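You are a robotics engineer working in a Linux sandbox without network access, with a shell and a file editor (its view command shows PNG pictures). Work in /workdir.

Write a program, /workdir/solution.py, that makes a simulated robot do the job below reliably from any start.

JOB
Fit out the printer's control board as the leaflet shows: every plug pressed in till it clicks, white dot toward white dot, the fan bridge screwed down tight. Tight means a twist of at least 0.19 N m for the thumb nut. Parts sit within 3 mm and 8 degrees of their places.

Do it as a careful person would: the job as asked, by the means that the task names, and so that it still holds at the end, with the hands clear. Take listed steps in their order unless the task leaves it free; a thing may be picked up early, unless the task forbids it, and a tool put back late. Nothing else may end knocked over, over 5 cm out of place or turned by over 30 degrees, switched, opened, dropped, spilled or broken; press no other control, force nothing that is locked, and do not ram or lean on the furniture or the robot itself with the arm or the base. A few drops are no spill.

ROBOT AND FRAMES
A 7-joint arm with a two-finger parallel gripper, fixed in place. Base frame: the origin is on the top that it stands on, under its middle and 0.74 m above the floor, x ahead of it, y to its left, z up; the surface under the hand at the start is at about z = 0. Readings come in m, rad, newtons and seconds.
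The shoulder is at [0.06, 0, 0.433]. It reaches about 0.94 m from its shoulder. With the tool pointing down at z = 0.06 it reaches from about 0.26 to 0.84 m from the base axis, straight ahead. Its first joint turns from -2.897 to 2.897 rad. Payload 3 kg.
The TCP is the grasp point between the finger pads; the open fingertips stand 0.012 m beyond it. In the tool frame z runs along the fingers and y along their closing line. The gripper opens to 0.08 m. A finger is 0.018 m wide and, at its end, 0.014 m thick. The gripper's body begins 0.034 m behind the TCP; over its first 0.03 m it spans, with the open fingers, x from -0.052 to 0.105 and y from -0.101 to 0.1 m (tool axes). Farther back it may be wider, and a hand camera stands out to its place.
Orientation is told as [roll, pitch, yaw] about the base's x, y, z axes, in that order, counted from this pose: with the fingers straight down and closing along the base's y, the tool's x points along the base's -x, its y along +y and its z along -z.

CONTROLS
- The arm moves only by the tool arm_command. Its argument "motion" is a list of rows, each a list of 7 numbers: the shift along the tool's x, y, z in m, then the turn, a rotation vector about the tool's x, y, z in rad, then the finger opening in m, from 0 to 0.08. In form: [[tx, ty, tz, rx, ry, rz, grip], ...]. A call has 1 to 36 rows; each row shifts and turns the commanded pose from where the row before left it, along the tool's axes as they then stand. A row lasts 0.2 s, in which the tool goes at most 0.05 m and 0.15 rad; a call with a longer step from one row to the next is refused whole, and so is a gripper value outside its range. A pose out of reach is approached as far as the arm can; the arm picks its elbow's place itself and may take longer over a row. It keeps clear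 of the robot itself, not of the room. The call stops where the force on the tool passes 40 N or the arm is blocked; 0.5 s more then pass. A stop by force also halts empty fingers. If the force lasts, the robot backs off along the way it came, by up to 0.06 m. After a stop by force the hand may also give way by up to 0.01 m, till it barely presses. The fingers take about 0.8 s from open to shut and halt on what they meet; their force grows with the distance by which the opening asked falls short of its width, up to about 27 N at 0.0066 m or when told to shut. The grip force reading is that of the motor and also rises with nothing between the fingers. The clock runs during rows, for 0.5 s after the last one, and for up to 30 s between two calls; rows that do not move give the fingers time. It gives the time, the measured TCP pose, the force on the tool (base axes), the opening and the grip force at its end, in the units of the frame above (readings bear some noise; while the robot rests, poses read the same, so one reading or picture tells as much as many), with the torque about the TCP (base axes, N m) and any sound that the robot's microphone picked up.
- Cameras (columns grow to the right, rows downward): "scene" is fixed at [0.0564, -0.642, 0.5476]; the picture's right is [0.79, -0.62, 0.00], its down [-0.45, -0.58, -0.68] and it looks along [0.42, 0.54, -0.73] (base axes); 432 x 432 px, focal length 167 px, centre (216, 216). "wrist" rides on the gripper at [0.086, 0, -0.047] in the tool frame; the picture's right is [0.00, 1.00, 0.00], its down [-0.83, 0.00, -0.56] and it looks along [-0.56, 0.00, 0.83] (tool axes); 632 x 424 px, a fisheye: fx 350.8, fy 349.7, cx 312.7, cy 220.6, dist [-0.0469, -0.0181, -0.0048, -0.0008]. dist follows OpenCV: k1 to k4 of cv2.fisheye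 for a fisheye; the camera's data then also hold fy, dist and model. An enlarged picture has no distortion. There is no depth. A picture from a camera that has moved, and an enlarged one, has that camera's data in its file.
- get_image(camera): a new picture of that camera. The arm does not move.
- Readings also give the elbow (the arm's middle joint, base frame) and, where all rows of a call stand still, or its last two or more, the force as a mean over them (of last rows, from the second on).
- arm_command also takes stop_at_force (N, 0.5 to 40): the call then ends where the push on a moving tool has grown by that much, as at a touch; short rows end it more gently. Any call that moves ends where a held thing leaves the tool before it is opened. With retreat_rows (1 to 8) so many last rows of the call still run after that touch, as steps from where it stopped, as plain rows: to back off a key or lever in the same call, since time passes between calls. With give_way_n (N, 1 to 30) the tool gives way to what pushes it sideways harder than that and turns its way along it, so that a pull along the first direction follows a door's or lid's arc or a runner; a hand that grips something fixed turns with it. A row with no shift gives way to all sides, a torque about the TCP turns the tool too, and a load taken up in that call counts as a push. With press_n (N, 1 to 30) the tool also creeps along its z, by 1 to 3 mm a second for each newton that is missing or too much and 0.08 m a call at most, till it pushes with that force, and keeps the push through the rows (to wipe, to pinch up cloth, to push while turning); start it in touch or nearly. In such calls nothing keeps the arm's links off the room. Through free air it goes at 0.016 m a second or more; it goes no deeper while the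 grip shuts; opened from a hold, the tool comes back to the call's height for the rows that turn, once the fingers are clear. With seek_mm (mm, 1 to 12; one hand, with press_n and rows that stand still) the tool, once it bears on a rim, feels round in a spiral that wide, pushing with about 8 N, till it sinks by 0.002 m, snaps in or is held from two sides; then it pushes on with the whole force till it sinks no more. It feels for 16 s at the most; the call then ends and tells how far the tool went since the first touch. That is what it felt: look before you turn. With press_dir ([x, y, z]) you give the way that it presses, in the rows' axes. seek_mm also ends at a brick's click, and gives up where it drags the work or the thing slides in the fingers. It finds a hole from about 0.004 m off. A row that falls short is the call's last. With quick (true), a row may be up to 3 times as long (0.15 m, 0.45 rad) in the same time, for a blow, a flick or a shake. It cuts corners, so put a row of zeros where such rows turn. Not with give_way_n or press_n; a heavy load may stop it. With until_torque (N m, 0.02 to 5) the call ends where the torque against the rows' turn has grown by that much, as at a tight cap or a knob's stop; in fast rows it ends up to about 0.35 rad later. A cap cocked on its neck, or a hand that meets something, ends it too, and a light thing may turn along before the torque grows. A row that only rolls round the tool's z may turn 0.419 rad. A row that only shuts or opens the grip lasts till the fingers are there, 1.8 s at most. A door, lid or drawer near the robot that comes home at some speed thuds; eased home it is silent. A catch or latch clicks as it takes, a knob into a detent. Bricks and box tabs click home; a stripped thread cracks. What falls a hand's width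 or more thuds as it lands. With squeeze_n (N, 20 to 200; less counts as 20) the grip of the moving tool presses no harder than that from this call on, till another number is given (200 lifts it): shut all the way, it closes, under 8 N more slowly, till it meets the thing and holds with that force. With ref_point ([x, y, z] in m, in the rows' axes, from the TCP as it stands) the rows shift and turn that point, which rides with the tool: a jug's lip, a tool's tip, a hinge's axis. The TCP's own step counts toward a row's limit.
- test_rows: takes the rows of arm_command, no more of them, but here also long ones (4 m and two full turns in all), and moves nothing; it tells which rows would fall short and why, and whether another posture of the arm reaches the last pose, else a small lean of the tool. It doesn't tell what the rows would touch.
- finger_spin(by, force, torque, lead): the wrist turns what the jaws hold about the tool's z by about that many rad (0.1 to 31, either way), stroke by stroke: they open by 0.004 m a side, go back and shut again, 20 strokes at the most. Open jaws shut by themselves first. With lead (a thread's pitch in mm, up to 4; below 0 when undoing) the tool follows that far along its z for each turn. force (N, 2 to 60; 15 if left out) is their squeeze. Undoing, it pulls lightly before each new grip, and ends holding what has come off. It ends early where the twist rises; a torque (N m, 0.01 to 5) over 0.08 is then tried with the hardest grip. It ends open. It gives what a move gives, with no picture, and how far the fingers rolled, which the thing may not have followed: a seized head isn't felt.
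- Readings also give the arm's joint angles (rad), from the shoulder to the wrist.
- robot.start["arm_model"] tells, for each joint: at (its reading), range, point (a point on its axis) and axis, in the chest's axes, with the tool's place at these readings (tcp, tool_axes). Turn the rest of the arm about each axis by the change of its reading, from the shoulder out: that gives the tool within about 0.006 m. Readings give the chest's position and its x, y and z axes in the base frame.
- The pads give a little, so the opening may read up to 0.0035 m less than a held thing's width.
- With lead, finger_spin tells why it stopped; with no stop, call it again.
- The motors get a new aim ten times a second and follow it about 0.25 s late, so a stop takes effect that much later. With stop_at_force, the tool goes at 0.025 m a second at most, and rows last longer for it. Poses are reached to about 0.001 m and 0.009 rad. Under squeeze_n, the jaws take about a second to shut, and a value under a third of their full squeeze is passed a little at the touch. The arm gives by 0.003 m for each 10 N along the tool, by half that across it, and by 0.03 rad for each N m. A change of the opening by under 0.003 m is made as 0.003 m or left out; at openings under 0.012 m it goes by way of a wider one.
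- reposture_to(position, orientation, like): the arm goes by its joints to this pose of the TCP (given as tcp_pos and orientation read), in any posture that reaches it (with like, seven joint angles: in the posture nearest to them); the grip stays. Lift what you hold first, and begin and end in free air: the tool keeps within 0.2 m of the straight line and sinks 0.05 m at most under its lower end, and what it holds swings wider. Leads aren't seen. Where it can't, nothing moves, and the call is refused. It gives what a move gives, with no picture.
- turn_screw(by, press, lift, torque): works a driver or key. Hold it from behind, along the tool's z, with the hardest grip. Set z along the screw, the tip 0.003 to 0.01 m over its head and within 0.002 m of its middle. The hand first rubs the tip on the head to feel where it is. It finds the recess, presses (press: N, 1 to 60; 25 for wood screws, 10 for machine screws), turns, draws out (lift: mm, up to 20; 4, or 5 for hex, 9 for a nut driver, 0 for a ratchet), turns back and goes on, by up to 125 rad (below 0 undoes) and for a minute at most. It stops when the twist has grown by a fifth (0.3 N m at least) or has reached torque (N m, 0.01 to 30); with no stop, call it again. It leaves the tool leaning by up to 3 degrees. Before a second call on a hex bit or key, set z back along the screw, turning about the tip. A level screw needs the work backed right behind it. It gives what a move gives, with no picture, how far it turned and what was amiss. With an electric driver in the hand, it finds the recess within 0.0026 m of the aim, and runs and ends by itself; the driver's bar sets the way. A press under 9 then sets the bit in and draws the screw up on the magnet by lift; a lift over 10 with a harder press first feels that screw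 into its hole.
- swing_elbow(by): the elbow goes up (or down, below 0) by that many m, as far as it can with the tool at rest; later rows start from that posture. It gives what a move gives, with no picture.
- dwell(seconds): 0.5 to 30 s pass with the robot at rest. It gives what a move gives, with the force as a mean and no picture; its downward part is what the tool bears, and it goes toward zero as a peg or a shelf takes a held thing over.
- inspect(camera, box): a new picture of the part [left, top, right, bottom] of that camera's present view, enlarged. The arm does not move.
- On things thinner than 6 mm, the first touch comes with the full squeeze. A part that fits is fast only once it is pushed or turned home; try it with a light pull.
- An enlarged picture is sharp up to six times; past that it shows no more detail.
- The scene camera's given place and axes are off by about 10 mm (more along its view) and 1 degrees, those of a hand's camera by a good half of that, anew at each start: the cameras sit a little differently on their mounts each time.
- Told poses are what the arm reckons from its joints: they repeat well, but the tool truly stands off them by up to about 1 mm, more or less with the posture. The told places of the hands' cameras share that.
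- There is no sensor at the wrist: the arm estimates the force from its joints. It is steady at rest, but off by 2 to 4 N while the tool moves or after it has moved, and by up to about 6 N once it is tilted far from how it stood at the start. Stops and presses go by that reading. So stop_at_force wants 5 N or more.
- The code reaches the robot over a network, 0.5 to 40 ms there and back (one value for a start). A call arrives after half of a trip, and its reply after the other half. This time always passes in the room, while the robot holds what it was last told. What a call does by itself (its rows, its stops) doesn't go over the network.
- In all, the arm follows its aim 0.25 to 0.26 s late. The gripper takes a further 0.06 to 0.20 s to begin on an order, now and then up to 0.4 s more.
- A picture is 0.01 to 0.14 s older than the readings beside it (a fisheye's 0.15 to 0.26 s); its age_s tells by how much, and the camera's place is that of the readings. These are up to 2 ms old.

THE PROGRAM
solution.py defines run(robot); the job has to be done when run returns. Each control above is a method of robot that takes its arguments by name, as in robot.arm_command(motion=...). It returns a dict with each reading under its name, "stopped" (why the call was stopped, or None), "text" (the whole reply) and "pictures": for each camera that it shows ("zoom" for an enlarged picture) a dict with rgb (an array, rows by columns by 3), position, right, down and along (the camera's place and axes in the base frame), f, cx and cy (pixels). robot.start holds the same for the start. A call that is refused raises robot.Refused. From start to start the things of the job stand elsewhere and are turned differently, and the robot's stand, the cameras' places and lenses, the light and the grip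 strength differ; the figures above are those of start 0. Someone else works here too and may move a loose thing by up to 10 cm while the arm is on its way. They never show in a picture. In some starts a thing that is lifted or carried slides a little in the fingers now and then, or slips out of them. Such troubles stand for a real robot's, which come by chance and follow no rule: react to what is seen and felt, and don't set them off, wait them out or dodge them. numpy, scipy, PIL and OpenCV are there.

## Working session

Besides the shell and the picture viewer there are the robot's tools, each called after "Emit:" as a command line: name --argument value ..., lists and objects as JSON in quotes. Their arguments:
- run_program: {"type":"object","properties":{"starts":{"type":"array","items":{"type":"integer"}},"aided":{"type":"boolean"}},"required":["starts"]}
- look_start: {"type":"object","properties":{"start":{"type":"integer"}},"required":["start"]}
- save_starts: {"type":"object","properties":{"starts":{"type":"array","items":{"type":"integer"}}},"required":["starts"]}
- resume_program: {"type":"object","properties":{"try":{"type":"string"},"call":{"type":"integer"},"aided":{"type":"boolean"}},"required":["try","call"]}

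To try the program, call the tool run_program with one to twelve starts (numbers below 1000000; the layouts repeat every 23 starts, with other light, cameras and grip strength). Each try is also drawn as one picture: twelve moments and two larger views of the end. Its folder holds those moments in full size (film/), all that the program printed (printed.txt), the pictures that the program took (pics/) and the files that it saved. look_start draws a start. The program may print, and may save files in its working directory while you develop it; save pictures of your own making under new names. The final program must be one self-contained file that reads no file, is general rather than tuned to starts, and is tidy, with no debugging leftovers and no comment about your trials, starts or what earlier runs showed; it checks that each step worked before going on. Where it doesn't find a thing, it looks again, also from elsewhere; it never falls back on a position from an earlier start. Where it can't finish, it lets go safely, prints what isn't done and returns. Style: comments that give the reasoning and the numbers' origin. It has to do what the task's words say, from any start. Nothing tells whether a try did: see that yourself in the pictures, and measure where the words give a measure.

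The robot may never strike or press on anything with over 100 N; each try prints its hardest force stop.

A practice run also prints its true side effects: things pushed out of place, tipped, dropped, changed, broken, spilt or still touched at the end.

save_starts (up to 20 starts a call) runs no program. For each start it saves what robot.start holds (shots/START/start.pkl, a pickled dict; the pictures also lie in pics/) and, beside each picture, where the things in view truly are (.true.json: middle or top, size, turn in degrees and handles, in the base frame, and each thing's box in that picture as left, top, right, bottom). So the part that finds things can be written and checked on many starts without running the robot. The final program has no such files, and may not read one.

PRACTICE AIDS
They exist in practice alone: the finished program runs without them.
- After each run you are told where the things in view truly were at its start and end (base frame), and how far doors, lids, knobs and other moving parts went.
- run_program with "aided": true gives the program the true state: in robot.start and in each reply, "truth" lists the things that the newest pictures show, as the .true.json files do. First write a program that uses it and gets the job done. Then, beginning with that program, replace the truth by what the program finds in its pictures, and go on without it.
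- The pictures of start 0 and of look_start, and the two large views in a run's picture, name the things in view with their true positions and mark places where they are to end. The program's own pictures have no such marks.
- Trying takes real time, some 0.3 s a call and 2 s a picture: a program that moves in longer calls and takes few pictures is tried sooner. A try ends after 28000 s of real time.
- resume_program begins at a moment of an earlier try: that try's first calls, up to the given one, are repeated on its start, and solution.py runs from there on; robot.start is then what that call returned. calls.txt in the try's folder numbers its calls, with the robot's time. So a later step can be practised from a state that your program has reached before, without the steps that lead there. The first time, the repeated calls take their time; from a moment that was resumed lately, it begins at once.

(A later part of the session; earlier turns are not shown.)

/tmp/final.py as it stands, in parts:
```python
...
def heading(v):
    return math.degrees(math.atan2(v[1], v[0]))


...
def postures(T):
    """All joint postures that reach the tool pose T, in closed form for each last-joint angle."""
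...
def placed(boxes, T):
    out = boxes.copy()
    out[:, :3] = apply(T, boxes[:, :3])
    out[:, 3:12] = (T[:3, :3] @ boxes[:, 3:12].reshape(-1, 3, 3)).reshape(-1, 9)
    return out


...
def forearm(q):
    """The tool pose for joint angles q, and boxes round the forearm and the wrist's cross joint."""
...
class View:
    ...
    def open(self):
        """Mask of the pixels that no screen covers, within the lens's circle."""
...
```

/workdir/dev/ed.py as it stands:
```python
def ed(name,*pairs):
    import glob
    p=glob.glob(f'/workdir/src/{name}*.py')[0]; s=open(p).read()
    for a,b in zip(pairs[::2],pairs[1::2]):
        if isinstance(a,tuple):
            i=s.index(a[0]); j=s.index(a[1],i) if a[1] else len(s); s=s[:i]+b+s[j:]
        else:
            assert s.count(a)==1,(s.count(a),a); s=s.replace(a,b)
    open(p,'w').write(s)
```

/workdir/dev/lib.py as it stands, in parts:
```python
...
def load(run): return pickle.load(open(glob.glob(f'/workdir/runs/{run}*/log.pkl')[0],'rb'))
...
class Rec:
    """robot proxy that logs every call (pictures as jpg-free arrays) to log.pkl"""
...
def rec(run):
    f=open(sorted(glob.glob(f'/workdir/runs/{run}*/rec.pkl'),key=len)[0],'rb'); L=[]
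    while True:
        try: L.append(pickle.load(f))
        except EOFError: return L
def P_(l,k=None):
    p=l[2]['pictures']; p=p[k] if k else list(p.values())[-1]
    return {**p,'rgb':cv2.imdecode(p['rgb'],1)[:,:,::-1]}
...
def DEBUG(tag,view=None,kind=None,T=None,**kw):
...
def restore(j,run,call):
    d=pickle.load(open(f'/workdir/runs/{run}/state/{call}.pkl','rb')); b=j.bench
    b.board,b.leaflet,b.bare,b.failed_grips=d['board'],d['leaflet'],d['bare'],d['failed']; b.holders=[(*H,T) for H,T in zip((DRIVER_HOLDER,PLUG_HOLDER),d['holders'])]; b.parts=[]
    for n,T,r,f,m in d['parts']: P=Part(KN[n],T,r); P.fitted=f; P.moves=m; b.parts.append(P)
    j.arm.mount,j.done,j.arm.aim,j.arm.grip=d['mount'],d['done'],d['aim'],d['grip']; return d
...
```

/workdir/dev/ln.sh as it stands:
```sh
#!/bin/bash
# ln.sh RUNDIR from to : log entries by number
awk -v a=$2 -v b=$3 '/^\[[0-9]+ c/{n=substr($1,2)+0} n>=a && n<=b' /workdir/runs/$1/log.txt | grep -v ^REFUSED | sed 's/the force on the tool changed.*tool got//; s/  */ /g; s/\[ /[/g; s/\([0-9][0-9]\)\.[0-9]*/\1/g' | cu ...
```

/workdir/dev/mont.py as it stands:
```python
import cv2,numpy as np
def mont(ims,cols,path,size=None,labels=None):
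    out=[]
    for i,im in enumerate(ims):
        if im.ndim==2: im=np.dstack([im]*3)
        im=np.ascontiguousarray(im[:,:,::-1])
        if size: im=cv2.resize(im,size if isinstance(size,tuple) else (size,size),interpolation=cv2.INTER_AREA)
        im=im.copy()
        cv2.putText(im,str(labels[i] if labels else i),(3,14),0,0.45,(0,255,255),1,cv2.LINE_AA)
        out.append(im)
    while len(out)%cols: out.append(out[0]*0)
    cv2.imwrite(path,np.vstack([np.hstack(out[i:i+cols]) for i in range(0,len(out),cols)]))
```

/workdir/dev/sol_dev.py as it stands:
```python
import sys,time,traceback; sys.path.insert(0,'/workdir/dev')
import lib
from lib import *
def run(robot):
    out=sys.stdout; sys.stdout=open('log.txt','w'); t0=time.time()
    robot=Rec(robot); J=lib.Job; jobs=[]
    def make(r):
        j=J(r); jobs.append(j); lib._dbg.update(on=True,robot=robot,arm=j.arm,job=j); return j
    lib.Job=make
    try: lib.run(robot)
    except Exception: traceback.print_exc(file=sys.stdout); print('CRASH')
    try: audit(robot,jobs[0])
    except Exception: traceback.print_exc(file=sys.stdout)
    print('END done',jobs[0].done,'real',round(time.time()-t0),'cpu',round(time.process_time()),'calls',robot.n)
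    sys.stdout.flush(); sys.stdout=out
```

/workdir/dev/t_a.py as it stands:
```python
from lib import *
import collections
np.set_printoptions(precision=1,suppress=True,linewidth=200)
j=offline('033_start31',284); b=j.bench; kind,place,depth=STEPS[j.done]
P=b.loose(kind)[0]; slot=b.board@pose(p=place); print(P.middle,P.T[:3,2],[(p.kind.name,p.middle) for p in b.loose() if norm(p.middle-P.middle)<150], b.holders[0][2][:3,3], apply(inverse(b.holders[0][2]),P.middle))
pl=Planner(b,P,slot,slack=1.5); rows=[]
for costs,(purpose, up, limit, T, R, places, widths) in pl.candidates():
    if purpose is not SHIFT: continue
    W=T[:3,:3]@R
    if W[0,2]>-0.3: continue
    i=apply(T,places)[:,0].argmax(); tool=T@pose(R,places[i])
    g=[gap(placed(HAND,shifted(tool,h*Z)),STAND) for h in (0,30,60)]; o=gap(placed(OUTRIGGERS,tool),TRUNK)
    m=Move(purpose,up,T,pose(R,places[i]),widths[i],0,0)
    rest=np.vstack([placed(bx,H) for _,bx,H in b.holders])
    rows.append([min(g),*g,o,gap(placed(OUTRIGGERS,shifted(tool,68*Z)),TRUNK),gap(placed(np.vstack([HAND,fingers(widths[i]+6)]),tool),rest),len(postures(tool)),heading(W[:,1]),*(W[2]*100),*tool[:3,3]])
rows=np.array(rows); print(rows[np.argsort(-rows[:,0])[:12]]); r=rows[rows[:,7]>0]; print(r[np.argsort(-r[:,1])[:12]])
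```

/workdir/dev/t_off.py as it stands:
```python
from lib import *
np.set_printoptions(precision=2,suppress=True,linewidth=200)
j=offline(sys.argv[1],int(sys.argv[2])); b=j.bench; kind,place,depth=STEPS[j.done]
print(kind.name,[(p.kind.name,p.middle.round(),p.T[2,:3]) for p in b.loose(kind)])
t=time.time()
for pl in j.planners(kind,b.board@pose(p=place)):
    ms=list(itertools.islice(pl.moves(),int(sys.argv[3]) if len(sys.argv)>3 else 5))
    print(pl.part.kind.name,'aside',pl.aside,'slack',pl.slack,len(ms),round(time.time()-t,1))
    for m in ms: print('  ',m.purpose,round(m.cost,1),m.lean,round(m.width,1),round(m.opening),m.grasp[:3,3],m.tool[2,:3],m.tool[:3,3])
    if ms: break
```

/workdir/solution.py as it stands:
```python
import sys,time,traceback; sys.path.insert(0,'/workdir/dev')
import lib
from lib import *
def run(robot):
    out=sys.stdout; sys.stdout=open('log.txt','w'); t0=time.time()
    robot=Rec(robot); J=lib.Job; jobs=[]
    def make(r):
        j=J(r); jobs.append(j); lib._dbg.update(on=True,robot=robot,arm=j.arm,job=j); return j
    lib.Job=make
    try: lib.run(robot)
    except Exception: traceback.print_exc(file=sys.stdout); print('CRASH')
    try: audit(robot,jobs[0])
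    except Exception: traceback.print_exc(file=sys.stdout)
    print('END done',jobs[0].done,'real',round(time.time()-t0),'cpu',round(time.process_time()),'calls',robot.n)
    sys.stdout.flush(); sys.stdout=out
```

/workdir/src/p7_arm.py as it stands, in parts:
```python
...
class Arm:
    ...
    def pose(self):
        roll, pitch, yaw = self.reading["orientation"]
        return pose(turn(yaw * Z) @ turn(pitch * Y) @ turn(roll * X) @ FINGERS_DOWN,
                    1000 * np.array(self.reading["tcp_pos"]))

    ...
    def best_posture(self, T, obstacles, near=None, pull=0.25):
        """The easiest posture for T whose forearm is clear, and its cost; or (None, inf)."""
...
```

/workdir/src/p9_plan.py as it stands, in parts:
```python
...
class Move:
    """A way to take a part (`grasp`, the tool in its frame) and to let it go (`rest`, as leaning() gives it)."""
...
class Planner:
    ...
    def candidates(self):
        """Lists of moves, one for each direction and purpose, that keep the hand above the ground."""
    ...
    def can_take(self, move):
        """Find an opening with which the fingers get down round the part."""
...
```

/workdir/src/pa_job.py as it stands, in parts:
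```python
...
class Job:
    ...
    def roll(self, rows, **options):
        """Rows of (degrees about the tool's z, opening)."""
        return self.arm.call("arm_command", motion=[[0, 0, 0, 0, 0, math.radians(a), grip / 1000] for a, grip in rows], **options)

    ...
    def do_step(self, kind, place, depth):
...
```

```bash
cd /workdir/dev; python - <<'E'
from ed import ed
ed('p9','        for _ in range(16):\n            i = costs.argmin()','        for _ in range(40 if self.slack else 16):\n            i = costs.argmin()')
E
python t_off.py 033_start31 284 3; cat >> t_a.py <<'E'
print('---')
n=collections.Counter()
for costs,(purpose, up, limit, T, R, places, widths) in pl.candidates():
    if purpose is not SHIFT: continue
    W=T[:3,:3]@R
    if W[0,2]>-0.3: continue
    for p,w in zip(places,widths):
        m=Move(purpose,up,T,pose(R,p),w,0,0)
        if pl.can_take(m):
            po=b.arm.best_posture(m.tool,pl.obstacles)[0]
            print(round(heading(W[:,1])),W[2]*100,m.tool[:3,3],round(gap(placed(OUTRIGGERS,m.tool),TRUNK)),po is not None, len(postures(m.tool)), max([gap(forearm(q)[1],pl.obstacles) for q in postures(m.tool)],default=-99))
E
python t_a.py | sed -n '/---/,$p' | head -30
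```

```text
gold driver [('gold driver', array([158., -63.,   8.]), array([ 0.99, -0.01, -0.11]))]
gold driver aside False slack 0.0 0 2.3
gold driver aside False slack 1.5 0 10.4
gold driver aside False slack 3 0 16.6
---
90 [ 66.9  -0.  -74.3] [176.3 -62.4  16.1] 2 False 65 25.0
90 [ 74.3  -0.  -66.9] [169.  -62.4  23.1] 5 False 68 25.0
90 [ 74.3  -0.  -66.9] [167.7 -62.4  24.6] 4 False 68 25.0
78 [ 58.8  -0.  -80.9] [175.  -66.1  17.9] 1 False 85 25.0
78 [ 66.9  -0.  -74.3] [174.5 -66.   17.4] 11 False 63 25.0
78 [ 66.9  -0.  -74.3] [173.2 -65.7  15.9] 10 False 62 25.0
78 [ 66.9  -0.  -74.3] [173.  -65.6  18.8] 9 False 63 25.0
84 [ 66.9  -0.  -74.3] [174.7 -64.2  17.4] 6 False 66 25.0
84 [ 66.9  -0.  -74.3] [173.4 -64.1  15.9] 5 False 67 25.0
84 [ 66.9  -0.  -74.3] [173.3 -64.   18.8] 5 False 66 25.0
84 [ 66.9  -0.  -74.3] [171.9 -63.9  17.3] 3 False 68 25.0
84 [ 66.9  -0.  -74.3] [170.6 -63.8  15.8] 2 False 69 25.0
84 [ 66.9  -0.  -74.3] [171.8 -63.9  20.1] 3 False 68 25.0
84 [ 66.9  -0.  -74.3] [170.5 -63.7  18.6] 2 False 69 25.0
84 [ 66.9  -0.  -74.3] [170.3 -63.7  21.4] 2 False 68 25.0
84 [ 74.3  -0.  -66.9] [173.  -64.   18.6] 15 False 67 25.0
84 [ 74.3  -0.  -66.9] [171.6 -63.9  20.1] 14 False 68 25.0
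84 [ 74.3  -0.  -66.9] [170.2 -63.7  18.8] 12 False 67 25.0
84 [ 74.3  -0.  -66.9] [170.3 -63.7  21.6] 12 False 68 25.0
```

```bash
cd /workdir/dev; cat build.py; python - <<'E'
from ed import ed
ed('p9','        for _ in range(40 if self.slack else 16):\n            i = costs.argmin()','        for _ in range(32 if self.slack else 16):\n            i = costs.argmin()')
E
```

```text
"""build.py final|dev -> /workdir/solution.py"""
import sys,glob,re,shutil
if sys.argv[1]=='dev': shutil.copy('/workdir/dev/sol_dev.py','/workdir/solution.py'); sys.exit()
parts=[open(f).read().strip('\n') for f in sorted(glob.glob('/workdir/src/p*.py'))]
s='\n\n\n'.join(parts)+'\n'
s=''.join(l for l in s.splitlines(True) if not l.lstrip().startswith('DEBUG(') and not l.rstrip().endswith('# DEBUG'))
assert 'DEBUG' not in s; compile(s,'solution.py','exec')
open(sys.argv[2] if len(sys.argv)>2 else '/workdir/solution.py','w').write(s); print(s.count('\n'),'lines')
```

```bash
cd /workdir/dev; python - <<'E'
s=open('build.py').read()
s=s.replace("parts=[open","""if sys.argv[1]=='resume':   # resume RUNDIR CALL NSTEPS
    s=open('/workdir/dev/sol_dev.py').read().replace("job=j); return j",f'''job=j)
        restore(j,{sys.argv[2]!r},{sys.argv[3]}); lib.STEPS_ALL=lib.STEPS
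        def work():
            for step in STEPS[j.done:j.done+{sys.argv[4]}]:
                j.do_step(*step); j.done+=1; DEBUG('DONE',kind=step[0],t=j.arm.reading['t'])
        j.work=work; return j''').replace("robot=Rec(robot);",f"l=pickle.load(open('/workdir/runs/{sys.argv[2]}/rec.pkl','rb')); robot=Rec(robot); robot.start={{**robot.start,'pictures':{{k:P_(l,k) for k in l[2]['pictures']}}}};")
    open('/workdir/solution.py','w').write(s); sys.exit()
parts=[open""")
open('build.py','w').write(s)
E
python build.py dev; OMP_NUM_THREADS=1 timeout 500 python t_plan.py 2>&1 | cut -c1-250
```

```text
0 n=18:  blu:lsf blu:lsf blu:s8f blu:sf gol:l1sf gre:s2f gre:s1f gre:s1f red:lf4 yel:lf rel:s1f wir:f fir:f spa:f spa:f fan:f thu:f thu:f  t=11
1 n=16:  blu:s1f blu:s9f blu:s10f blu:lsf gol:lsf gre:s2f gre:s2f gre:s3f yel:lf rel:ls1f wir:Xf fir:f spa:f fan:f thu:f thu:f  t=12
2 n=15:  blu:lsf blu:lsf gre:s5f gre:ls2f gre:s3f red:Xl3f4 yel:f9 rel:ls2f wir:f fir:f spa:f spa:f fan:f thu:f thu:f  t=10
3 n=18:  blu:lsf blu:s6f blu:s6f blu:s3f gol:lsf gre:ls2f gre:s4f gre:s3f red:f12 yel:lf rel:s1f wir:f fir:f spa:f spa:f fan:f thu:f thu:f  t=8
4 n=15:  blu:lsf blu:s2f gol:X[20]lsf gre:s1f gre:s1f red:lf4 yel:lf rel:sf wir:f fir:f spa:f spa:f fan:f thu:f thu:f  t=8
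5 n=16:  blu:sf blu:l1sf blu:lsf gol:s6f gre:s1f gre:ls2f gre:s1f red:lf4 yel:lf wir:f fir:f spa:f spa:f fan:f thu:f thu:f  t=8
6 n=18:  blu:l19[16]sf blu:Xl10[17]sf blu:s4f blu:s3f gol:l1sf gre:s9f gre:s5f gre:s5f red:X(spa)sf4 yel:f4 rel:s4f wir:f fir:f spa:f spa:f fan:f thu:f thu:f  t=11
7 n=17:  blu:lsf blu:s3f blu:lsf blu:l5sf gre:sf gre:s3f gre:X[23]s1f red:lf4 yel:f10 rel:ls1f wir:f fir:f spa:f spa:f fan:f thu:f thu:f  t=11
8 n=17:  blu:lsf blu:s3f blu:s8[11]f gol:lsf gre:sf gre:s2f gre:ls2f red:lf4 yel:f1 rel:s1f wir:f fir:f spa:f spa:sf fan:f thu:f thu:f  t=15
9 n=18:  blu:lsf blu:lsf blu:s1f blu:lsf gol:s3f gre:s6f gre:ls2f gre:s8f red:lf4 yel:f2[11] rel:ls1f wir:f fir:f spa:f spa:f fan:f thu:f thu:f  t=10
10 n=18:  blu:lsf blu:s10f blu:lsf blu:X1[23]s3f gol:s4f gre:ls2f gre:s3f gre:s3f red:Xlf4 yel:f6 rel:ls1f wir:f fir:f spa:f spa:f fan:f thu:f thu:f  t=12
11 n=17:  blu:s3f blu:sf blu:s4f blu:lsf gol:s8f gre:s3f gre:s5f gre:s5f red:lf4 yel:lf wir:f[7] fir:f spa:f spa:f fan:f thu:f thu:f  t=9
12 n=18:  blu:s8f blu:s3f blu:s6f blu:lsf gol:lsf gre:s4f gre:ls2f gre:s2f red:f4[12] yel:lf rel:s1f wir:f fir:f spa:f spa:f fan:f thu:f thu:f  t=9
13 n=18:  blu:lsf blu:l1sf blu:lsf blu:s3f gol:s11f gre:s2f gre:s1f gre:s1f red:lf4 yel:l3f rel:s3f wir:f fir:f spa:f spa:f fan:f thu:f thu:f  t=11
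14 n=18:  blu:l2sf blu:lsf blu:lsf blu:lsf gol:s4f gre:s3f gre:s1f gre:NONE(r=111,p=[163.  40.   9.],up=[ 0.96 -0.18  0.21]) red:lf4 yel:f5[13] rel:s3f wir:f fir:f spa:f spa:f fan:f thu:f thu:f  t=28
15 n=16:  blu:s6f blu:lsf blu:lsf gol:lsf gre:ls2f gre:ls2f gre:s2f red:f2[14] yel:f5 rel:s2f wir:f fir:f spa:f spa:f fan:f thu:f  t=13
16 n=18:  blu:sf blu:sf blu:s6f blu:s3f gol:s4f gre:s4f gre:ls2f gre:ls2f red:lf4 yel:l2f rel:s1f wir:f fir:f spa:f spa:f fan:f thu:f thu:sf  t=14
17 n=18:  blu:s4f blu:s3f blu:s3f blu:lsf gol:lsf gre:l18s2f gre:s3f gre:s3f red:lf4 yel:l3f rel:ls1f wir:f fir:f spa:f spa:f fan:f thu:f thu:f  t=12
18 n=16:  blu:lsf blu:s3f blu:s3f gol:s3f gre:ls2f gre:s[13]f gre:(fir)s[11]l1[16]s1f red:lf4 yel:l2f wir:f[7] fir:f spa:f spa:f fan:f thu:f thu:f  t=15
19 n=15:  blu:s6f blu:s5f gol:lsf gre:l2s2f gre:s3f gre:s1f red:f11[12] yel:Xlf rel:l3s2f wir:f fir:f spa:f fan:f thu:f thu:f  t=9
20 n=16:  blu:s1f blu:lsf blu:lsf gol:s6f gre:ls2f gre:s4f gre:(wir)s[12]l15s2f red:lf4 yel:lf rel:s3f wir:f fir:f spa:f fan:f thu:f thu:f  t=10
21 n=18:  blu:lsf blu:s6f blu:s1[11]f blu:s3f gol:lsf gre:ls2f gre:s2f gre:ls2f red:X(spa)sf7 yel:lf rel:ls1f wir:f[6] fir:f spa:f spa:f fan:f thu:f thu:f  t=10
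22 n=16:  blu:lsf blu:s3f blu:lsf gol:s4f gre:sf gre:ls2f gre:s7f red:f4[11] yel:(rel)l(fan)sl1f rel:s2f wir:f fir:f spa:f spa:f fan:f thu:f  t=11
```

```bash
cd /workdir; grep -n "green" runs/033_start14/log.txt | grep "plan\|refit\|DONE\|examine" | cut -c1-220 | tail -16; ls runs/033_start14/state
```

```text
222:[220 c365] refit green plug [267.  -62.3  12.6] up [ 1.   -0.   -0.01] ratings=[1.76 1.76] dot=1 change=[ 0.61  0.82 -0.67 -0.63  1.44 -0.3 ] settle=0.86
223:[221 c365] plan green plug purpose=stand cost=6.01 lean=1 width=15.1 opening=31.1 tcp=[10.26 -0.05 18.4 ] up=[-0.59 -0.   -0.8 ] d=[3.63 1.4 ]
228:[226 c380] plan green plug purpose=fit cost=1.22 lean=0 width=15.1 opening=31.1 tcp=[ 0.   -0.05 20.05] up=[-0. -0. -1.] d=[11.38 53.92]
229:[227 c384] refit green plug [408.6 268.7  10.6] up [-0. -0.  1.] ratings=[1.85 1.85] dot=1 change=[-1.1   0.42 -0.3  -0.21  0.12 -0.03] settle=0.33
230:[228 c384] plan green plug purpose=fit cost=1.02 lean=0 width=15.1 opening=31.1 tcp=[ 0.   -0.05 20.05] up=[-0.  0. -1.] d=[1.19 0.18]
244:[242 c402] DONE green plug t=598.1
245:[243 c402] plan green plug purpose=shift cost=22.68 lean=0 width=23.94 opening=39.94 tcp=[12.52  6.37  9.46] up=[-0.59 -0.   -0.81] d=[357.85  53.34]
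249:[244 c408] refit green plug [166.3  40.7   7.2] up [1. 0. 0.] ratings=[1.75 1.75] dot=0 change=[ 1.07  2.2  -0.28  0.02 -0.32  0.26] settle=0.22
250:[245 c408] plan green plug purpose=shift cost=22.55 lean=0 width=23.96 opening=39.96 tcp=[12.48  6.43  9.41] up=[-0.59  0.   -0.81] d=[1.9  0.38]
253:[248 c422] plan green plug purpose=stand cost=6.69 lean=2 width=15.1 opening=31.1 tcp=[ 9.11 -0.05 22.19] up=[ 0.78 -0.   -0.63] d=[ 16.29 108.39]
254:[249 c428] refit green plug [397.8 263.    7.3] up [-1.    0.04 -0.02] ratings=[1.87 1.87] dot=0 change=[ -2.91 -11.64  -0.06 156.37 -82.42   0.6 ] settle=0.6
255:[250 c428] plan green plug purpose=stand cost=6.5 lean=1 width=15.1 opening=31.1 tcp=[-12.83  -0.05  18.4 ] up=[ 0.82  0.04 -0.58] d=[ 9.22 16.02]
260:[255 c440] plan green plug purpose=fit cost=0.9 lean=0 width=15.1 opening=31.1 tcp=[ 0.   -0.05 20.05] up=[-0. -0. -1.] d=[13.55 35.87]
261:[256 c444] refit green plug [408.6 267.6  10.8] up [0.01 0.   1.  ] ratings=[1.77 1.77] dot=1 change=[ -1.04  -0.6   -0.12  -0.14  -0.68 178.98] settle=0.16
262:[257 c444] plan green plug purpose=fit cost=0.97 lean=0 width=15.1 opening=31.1 tcp=[ 0.   -0.05 20.05] up=[-0.  0. -1.] d=[1.45 0.31]
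276:[271 c462] DONE green plug t=706.9
145.pkl
202.pkl
261.pkl
301.pkl
311.pkl
319.pkl
361.pkl
402.pkl
46.pkl
462.pkl
514.pkl
553.pkl
580.pkl
622.pkl
648.pkl
674.pkl
698.pkl
720.pkl
741.pkl
788.pkl
835.pkl
87.pkl
```

```bash
cd /workdir; W=200 dev/ln.sh 034_start39 237 250 | grep -v "scan"; cd dev; cat > t_a.py <<'E'
from lib import *
np.set_printoptions(precision=1,suppress=True,linewidth=200)
rows=[]
for f in sorted(glob.glob('/workdir/runs/03[34]_*/rec.pkl')+glob.glob('/workdir/runs/02[45]_*/rec.pkl')):
    run=f.split('/')[-2]; best=[99]*4
    for n,l in enumerate(rec(run)):
        r=l[2]
        if 'tcp_pos' not in r or norm(r['tcp_pos'][:2])>0.36: continue
        a=Arm.__new__(Arm); a.reading=r; T=a.pose
        g=[gap(placed(OUTRIGGERS[:1],T),TRUNK,60),gap(placed(OUTRIGGERS[1:],T),TRUNK,60),gap(placed(HAND[[0,1,2,6,7]],T),TRUNK,60),gap(placed(HAND,T),STAND[2:4],60)]
        best=np.minimum(best,g)
        if l[0] in('arm_command',) and ('short' in r['text'] or 'clear' in r['text']): print(run,n,T[:3,3],T[2,:3],np.array(g),r['text'][:200].replace('\n',' '))
    if min(best)<30: print(run,best)
E
python t_a.py; grep -h REFUSED ../runs/03[34]_*/log.txt | sed 's/.*\] //' | sort | uniq -c
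```

```text
[237 c374] plan green plug purpose=lay cost=12 lean=0 width=21 opening=37 tcp=[7.52 -0.11 10] up=[-0.21 0. -0.98] d=[338 38]
[238 c379] refit green plug [199 18 7.3] up [1. -0. -0.] ratings=[1.6 1.6] dot=0 change=[0.76 0.4 -0.26 0.35 0.06 -0.05] settle=0.14
[239 c379] plan green plug purpose=lay cost=12 lean=0 width=21 opening=37 tcp=[9.72 -2.13 10] up=[0.63 0. -0.78] d=[2.95 179]
[240 c385] MISHAP text=the arm fell short at=[204 19 87] t=581
[242 c388] plan green plug purpose=lay cost=15 lean=0 width=21 opening=37 tcp=[8.14 0.87 10] up=[-0.26 -0. -0.97] d=[178 107]
[243 c388] plan green plug purpose=lay cost=15 lean=0 width=21 opening=37 tcp=[9.72 -2.13 10] up=[0.63 0. -0.78] d=[175 73]
[244 c391] MISHAP text=the arm fell short at=[202 23 86] t=589
[246 c394] plan green plug purpose=shift cost=20 lean=0 width=24 opening=40 tcp=[7.82 -1.43 12] up=[-0.21 0. -0.98] d=[177 90 ]
[247 c399] refit green plug [199 18 7.6] up [1. -0. -0.] ratings=[1.6 1.6] dot=0 change=[-0.08 0.03 0.13 -0.08 -0.13 0.07] settle=0.0
[248 c399] plan green plug purpose=shift cost=19 lean=0 width=24 opening=40 tcp=[7.82 -1.45 12] up=[-0.21 0. -0.98] d=[1.09 0.38]
[249 c402] grip off=[0.27 -0.67 0.58] width=23 want=24 force=[0. -1.4 0.4] ff=45
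[250 c409] set lean=0 left=1.23 off=[-0.2 -0.18 -0.13] force=[-0.1 -0.5 1.9]
024_start14 386 [188.5  46.4  82. ] [ 0.7  0.  -0.7] [26.  60.  60.  26.7] t: 565.3 tcp_pos: [0.1885, 0.0464, 0.082] orientation: [0.037, 0.78, 0.272] contact_force: [-0.6, 0.1, -0.8] wrist_torque: [-0.2, -0.01, -0.13] width: 0.0602 finger_force: 0.1 joint angles: [0.588, 0.
024_start14 392 [177.6  50.1  93.9] [ 0.7  0.1 -0.7] [22.6 60.  60.  27.2] t: 573.5 tcp_pos: [0.1776, 0.0501, 0.0939] orientation: [0.142, 0.826, 0.421] contact_force: [-0.6, 0.1, 0.1] wrist_torque: [-0.17, -0.21, -0.27] width: 0.0602 finger_force: 0.0 joint angles: [0.627, 
024_start14 398 [177.4  54.1  95.4] [ 0.7  0.1 -0.7] [23.9 60.  60.  27.9] t: 581.5 tcp_pos: [0.1774, 0.0541, 0.0954] orientation: [0.178, 0.822, 0.471] contact_force: [-1.0, 0.3, 0.5] wrist_torque: [-0.01, -0.24, -0.11] width: 0.0602 finger_force: 0.0 joint angles: [0.625, 
024_start14 404 [177.1  56.7  96.5] [ 0.7  0.1 -0.7] [25.2 60.  60.  28.2] t: 589.7 tcp_pos: [0.1771, 0.0567, 0.0965] orientation: [0.188, 0.827, 0.485] contact_force: [-1.4, 0.5, 0.6] wrist_torque: [-0.14, -0.18, -0.07] width: 0.0602 finger_force: 0.0 joint angles: [0.653, 
024_start14 410 [177.4  56.8  96.1] [ 0.7  0.1 -0.7] [24.7 60.  60.  28.2] t: 597.9 tcp_pos: [0.1774, 0.0568, 0.0961] orientation: [0.185, 0.82, 0.482] contact_force: [-0.5, 0.9, -0.1] wrist_torque: [-0.09, -0.18, -0.02] width: 0.0602 finger_force: 0.0 joint angles: [0.534, 
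024_start14 416 [176.5  54.8  95. ] [ 0.7  0.1 -0.7] [23.4 60.  60.  27.1] t: 606.0 tcp_pos: [0.1765, 0.0548, 0.095] orientation: [0.168, 0.825, 0.455] contact_force: [-0.3, -0.1, 0.5] wrist_torque: [0.05, -0.13, -0.07] width: 0.0602 finger_force: 0.0 joint angles: [0.529, 0
024_start14 422 [176.9  56.1  96. ] [ 0.7  0.1 -0.7] [24.4 60.  60.  28.1] t: 614.0 tcp_pos: [0.1769, 0.0561, 0.096] orientation: [0.187, 0.824, 0.48] contact_force: [0.1, 0.1, 0.1] wrist_torque: [-0.07, -0.21, -0.06] width: 0.0602 finger_force: 0.0 joint angles: [0.538, 0.4
024_start14 428 [176.5  54.1  94.4] [ 0.7  0.1 -0.7] [23.7 60.  60.  26.6] t: 622.0 tcp_pos: [0.1765, 0.0541, 0.0944] orientation: [0.161, 0.831, 0.447] contact_force: [0.2, 0.7, -0.1] wrist_torque: [-0.07, -0.05, -0.19] width: 0.0602 finger_force: 0.1 joint angles: [0.552, 
024_start14 434 [176.9  55.3  94.7] [ 0.7  0.1 -0.7] [24.2 60.  60.  27.4] t: 629.9 tcp_pos: [0.1769, 0.0553, 0.0947] orientation: [0.173, 0.827, 0.459] contact_force: [-0.8, 0.1, 0.7] wrist_torque: [-0.14, -0.19, -0.04] width: 0.0602 finger_force: 0.1 joint angles: [0.531, 
024_start14 440 [176.7  55.   95. ] [ 0.7  0.1 -0.7] [23.8 60.  60.  27.5] t: 638.0 tcp_pos: [0.1767, 0.055, 0.095] orientation: [0.176, 0.826, 0.463] contact_force: [0.2, 1.7, -0.4] wrist_torque: [-0.19, -0.07, 0.13] width: 0.0602 finger_force: 0.0 joint angles: [0.531, 0.4
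024_start14 446 [176.7  55.4  95. ] [ 0.7  0.1 -0.7] [23.8 60.  60.  27.7] t: 646.0 tcp_pos: [0.1767, 0.0554, 0.095] orientation: [0.183, 0.824, 0.469] contact_force: [-1.2, 0.8, -0.4] wrist_torque: [-0.27, -0.06, 0.07] width: 0.0602 finger_force: 0.0 joint angles: [0.525, 0
024_start14 [22.6 60.  60.  26.6]
024_start20 [60.  60.  60.   8.7]
024_start6 211 [ 15.  350.9 385. ] [ 0.2 -0.1 -1. ] [60 60 60 60] t: 276.1 tcp_pos: [0.015, 0.3509, 0.385] orientation: [-0.07, 0.17, -0.976] contact_force: [-0.8, 0.4, -0.4] wrist_torque: [0.01, 0.0, -0.18] width: 0.06 finger_force: 0.1 joint angles: [0.906, -0.798
024_start6 [23.1 60.  48.1  1.3]
025_start14 385 [187.9  44.8  80.9] [ 0.7  0.2 -0.7] [25.6 60.  60.  39.9] t: 577.3 tcp_pos: [0.1879, 0.0448, 0.0809] orientation: [0.253, 0.775, 0.389] contact_force: [0.7, -0.7, -0.8] wrist_torque: [-0.01, -0.21, -0.2] width: 0.0223 finger_force: 0.1 joint angles: [0.504, 
025_start14 393 [181.6  48.   95.4] [ 0.7  0.1 -0.7] [22.3 60.  60.  44.5] t: 587.5 tcp_pos: [0.1816, 0.048, 0.0954] orientation: [0.152, 0.822, 0.26] contact_force: [0.4, -0.4, 0.9] wrist_torque: [0.08, -0.13, -0.22] width: 0.0242 finger_force: 0.0 joint angles: [0.513, 0.4
025_start14 401 [179.8  51.5  95.9] [ 0.7  0.1 -0.7] [21.9 60.  60.  43.7] t: 598.2 tcp_pos: [0.1798, 0.0515, 0.0959] orientation: [0.166, 0.827, 0.277] contact_force: [0.4, 0.3, 0.0] wrist_torque: [0.13, -0.17, -0.05] width: 0.0242 finger_force: 0.0 joint angles: [0.443, 0.
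025_start14 409 [179.7  52.   96.1] [ 0.7  0.1 -0.7] [21.9 60.  60.  43.9] t: 608.4 tcp_pos: [0.1797, 0.052, 0.0961] orientation: [0.169, 0.827, 0.279] contact_force: [-0.9, 0.3, 0.6] wrist_torque: [-0.14, -0.2, 0.04] width: 0.0242 finger_force: 0.1 joint angles: [0.466, 0.4
025_start14 417 [180.   53.   96.3] [ 0.7  0.1 -0.7] [22.2 60.  60.  44.2] t: 618.5 tcp_pos: [0.18, 0.053, 0.0963] orientation: [0.18, 0.822, 0.295] contact_force: [0.0, 0.4, 1.2] wrist_torque: [0.03, -0.24, -0.2] width: 0.0242 finger_force: 0.0 joint angles: [0.442, 0.405, 
025_start14 425 [179.3  53.6  95.5] [ 0.7  0.1 -0.7] [21.8 60.  60.  43.8] t: 628.8 tcp_pos: [0.1793, 0.0536, 0.0955] orientation: [0.179, 0.827, 0.286] contact_force: [-0.4, -0.5, 1.1] wrist_torque: [-0.1, -0.3, -0.15] width: 0.0242 finger_force: 0.0 joint angles: [0.438, 0
025_start14 433 [179.2  53.6  96.4] [ 0.7  0.1 -0.7] [21.2 60.  59.9 44.8] t: 639.0 tcp_pos: [0.1792, 0.0536, 0.0964] orientation: [0.187, 0.822, 0.29] contact_force: [-0.7, 0.3, 0.3] wrist_torque: [-0.17, -0.14, -0.17] width: 0.0242 finger_force: 0.1 joint angles: [0.431, 0
025_start14 441 [178.9  54.1  96.5] [ 0.7  0.1 -0.7] [21.4 60.  59.9 44.3] t: 649.3 tcp_pos: [0.1789, 0.0541, 0.0965] orientation: [0.189, 0.824, 0.297] contact_force: [0.4, -0.5, 0.2] wrist_torque: [-0.03, 0.01, -0.24] width: 0.0242 finger_force: 0.1 joint angles: [0.426, 0
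025_start14 449 [179.4  54.6  96.3] [ 0.7  0.1 -0.7] [21.9 60.  60.  44.4] t: 659.7 tcp_pos: [0.1794, 0.0546, 0.0963] orientation: [0.185, 0.824, 0.293] contact_force: [-1.1, -0.1, 1.0] wrist_torque: [0.01, -0.15, -0.27] width: 0.0242 finger_force: 0.1 joint angles: [0.433, 
025_start14 457 [179.4  53.2  96.2] [ 0.7  0.1 -0.7] [22.1 60.  60.  44.6] t: 670.1 tcp_pos: [0.1794, 0.0532, 0.0962] orientation: [0.178, 0.831, 0.281] contact_force: [-0.5, -0.8, -0.2] wrist_torque: [0.11, -0.02, -0.1] width: 0.0242 finger_force: 0.1 joint angles: [0.433, 
025_start14 465 [179.3  53.3  95.9] [ 0.7  0.1 -0.7] [21.7 60.  60.  44. ] t: 680.4 tcp_pos: [0.1793, 0.0533, 0.0959] orientation: [0.175, 0.828, 0.281] contact_force: [0.2, 0.1, -0.2] wrist_torque: [-0.11, -0.05, -0.21] width: 0.0242 finger_force: 0.1 joint angles: [0.435, 
025_start14 [21.  60.  59.7 39.6]
025_start25 [37.  54.6 14.8  2.7]
025_start26 [60.  33.7 39.3 12.9]
025_start30 [57.6 60.  60.   1.5]
025_start31 [40.  60.  60.  20.9]
025_start32 [28.2 60.  60.  16.5]
025_start33 213 [183.4 -32.6  82. ] [ 0.7  0.  -0.7] [16.1 60.  46.8 27.4] t: 298.0 tcp_pos: [0.1834, -0.0326, 0.082] orientation: [0.067, 0.815, 0.267] contact_force: [1.1, -0.2, 2.1] wrist_torque: [0.21, 0.04, 0.09] width: 0.0599 finger_force: 0.0 joint angles: [-0.283, 0.
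025_start33 219 [181.2 -30.8  87.9] [ 0.7 -0.  -0.7] [20.7 60.  59.2 26.8] t: 306.6 tcp_pos: [0.1812, -0.0308, 0.0879] orientation: [-0.059, 0.834, -0.298] contact_force: [0.2, 0.5, 1.9] wrist_torque: [0.09, -0.02, 0.14] width: 0.0599 finger_force: 0.0 joint angles: [-0.607,
025_start33 228 [176.7 -29.4  87.2] [-0.6  0.  -0.8] [60.  21.9 37.6 20.2] t: 320.4 tcp_pos: [0.1767, -0.0294, 0.0872] orientation: [0.059, -0.635, -3.034] contact_force: [-1.6, -0.3, 2.0] wrist_torque: [0.23, -0.13, 0.19] width: 0.0481 finger_force: 0.0 joint angles: [-0.70
025_start33 [15.7 21.9 11.7  0.4]
025_start34 [60.  60.  42.7 19.3]
025_start47 [60.  60.  46.7  7.8]
033_start14 [60.  24.9 43.6  1.2]
033_start26 [60.  60.  60.  27.9]
033_start30 [56.9 60.  60.   1.5]
033_start31 [50.  60.  47.9  7.9]
033_start35 [60.  31.2 32.1 15.3]
033_start36 [60.  60.  58.  25.3]
034_start27 [35.6 60.  60.   1.7]
034_start38 [60.  60.  53.4 -0.1]
034_start39 385 [204.   19.1  87.4] [ 0.6  0.  -0.8] [25.  60.  60.  42.1] t: 581.0 tcp_pos: [0.204, 0.0191, 0.0874] orientation: [0.007, 0.678, 0.162] contact_force: [-0.8, -1.2, -0.9] wrist_torque: [0.12, -0.11, 0.04] width: 0.0601 finger_force: 0.0 joint angles: [-0.504, 
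034_start39 391 [202.8  23.4  86.6] [ 0.6  0.  -0.8] [24.8 60.  60.  40.7] t: 589.8 tcp_pos: [0.2028, 0.0234, 0.0866] orientation: [0.04, 0.681, 0.22] contact_force: [-1.4, -0.3, -1.4] wrist_torque: [-0.05, 0.05, 0.05] width: 0.0601 finger_force: 0.0 joint angles: [0.611, 0.
034_start39 [24.4 19.5 39.2  3.7]
034_start42 [22.7 60.   6.1  2.7]
034_start43 [60.  60.  60.   9.5]
034_start44 [60.  60.  33.9  3.5]
     16 it found no way there; nothing moved
```

```bash
cd /workdir; ls; wc -l src/*.py; cat dev/build.py
```

```text
dev
pics
runs
shots
solution.py
src
start0
   193 src/p1_geom.py
    77 src/p2_kin.py
    73 src/p3_coll.py
   172 src/p4_things.py
   208 src/p5_view.py
   225 src/p6_find.py
   255 src/p7_arm.py
   411 src/p8_bench.py
   255 src/p9_plan.py
   460 src/pa_job.py
  2329 total
"""build.py final|dev -> /workdir/solution.py"""
import sys,glob,re,shutil
if sys.argv[1]=='dev': shutil.copy('/workdir/dev/sol_dev.py','/workdir/solution.py'); sys.exit()
if sys.argv[1]=='resume':   # resume RUNDIR CALL NSTEPS
    s=open('/workdir/dev/sol_dev.py').read().replace("job=j); return j",f'''job=j)
        restore(j,{sys.argv[2]!r},{sys.argv[3]}); lib.STEPS_ALL=lib.STEPS
        def work():
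            for step in STEPS[j.done:j.done+{sys.argv[4]}]:
                j.do_step(*step); j.done+=1; DEBUG('DONE',kind=step[0],t=j.arm.reading['t'])
        j.work=work; return j''').replace("robot=Rec(robot);",f"l=pickle.load(open('/workdir/runs/{sys.argv[2]}/rec.pkl','rb')); robot=Rec(robot); robot.start={{**robot.start,'pictures':{{k:P_(l,k) for k in l[2]['pictures']}}}};")
    open('/workdir/solution.py','w').write(s); sys.exit()
parts=[open(f).read().strip('\n') for f in sorted(glob.glob('/workdir/src/p*.py'))]
s='\n\n\n'.join(parts)+'\n'
s=''.join(l for l in s.splitlines(True) if not l.lstrip().startswith('DEBUG(') and not l.rstrip().endswith('# DEBUG'))
assert 'DEBUG' not in s; compile(s,'solution.py','exec')
open(sys.argv[2] if len(sys.argv)>2 else '/workdir/solution.py','w').write(s); print(s.count('\n'),'lines')
```

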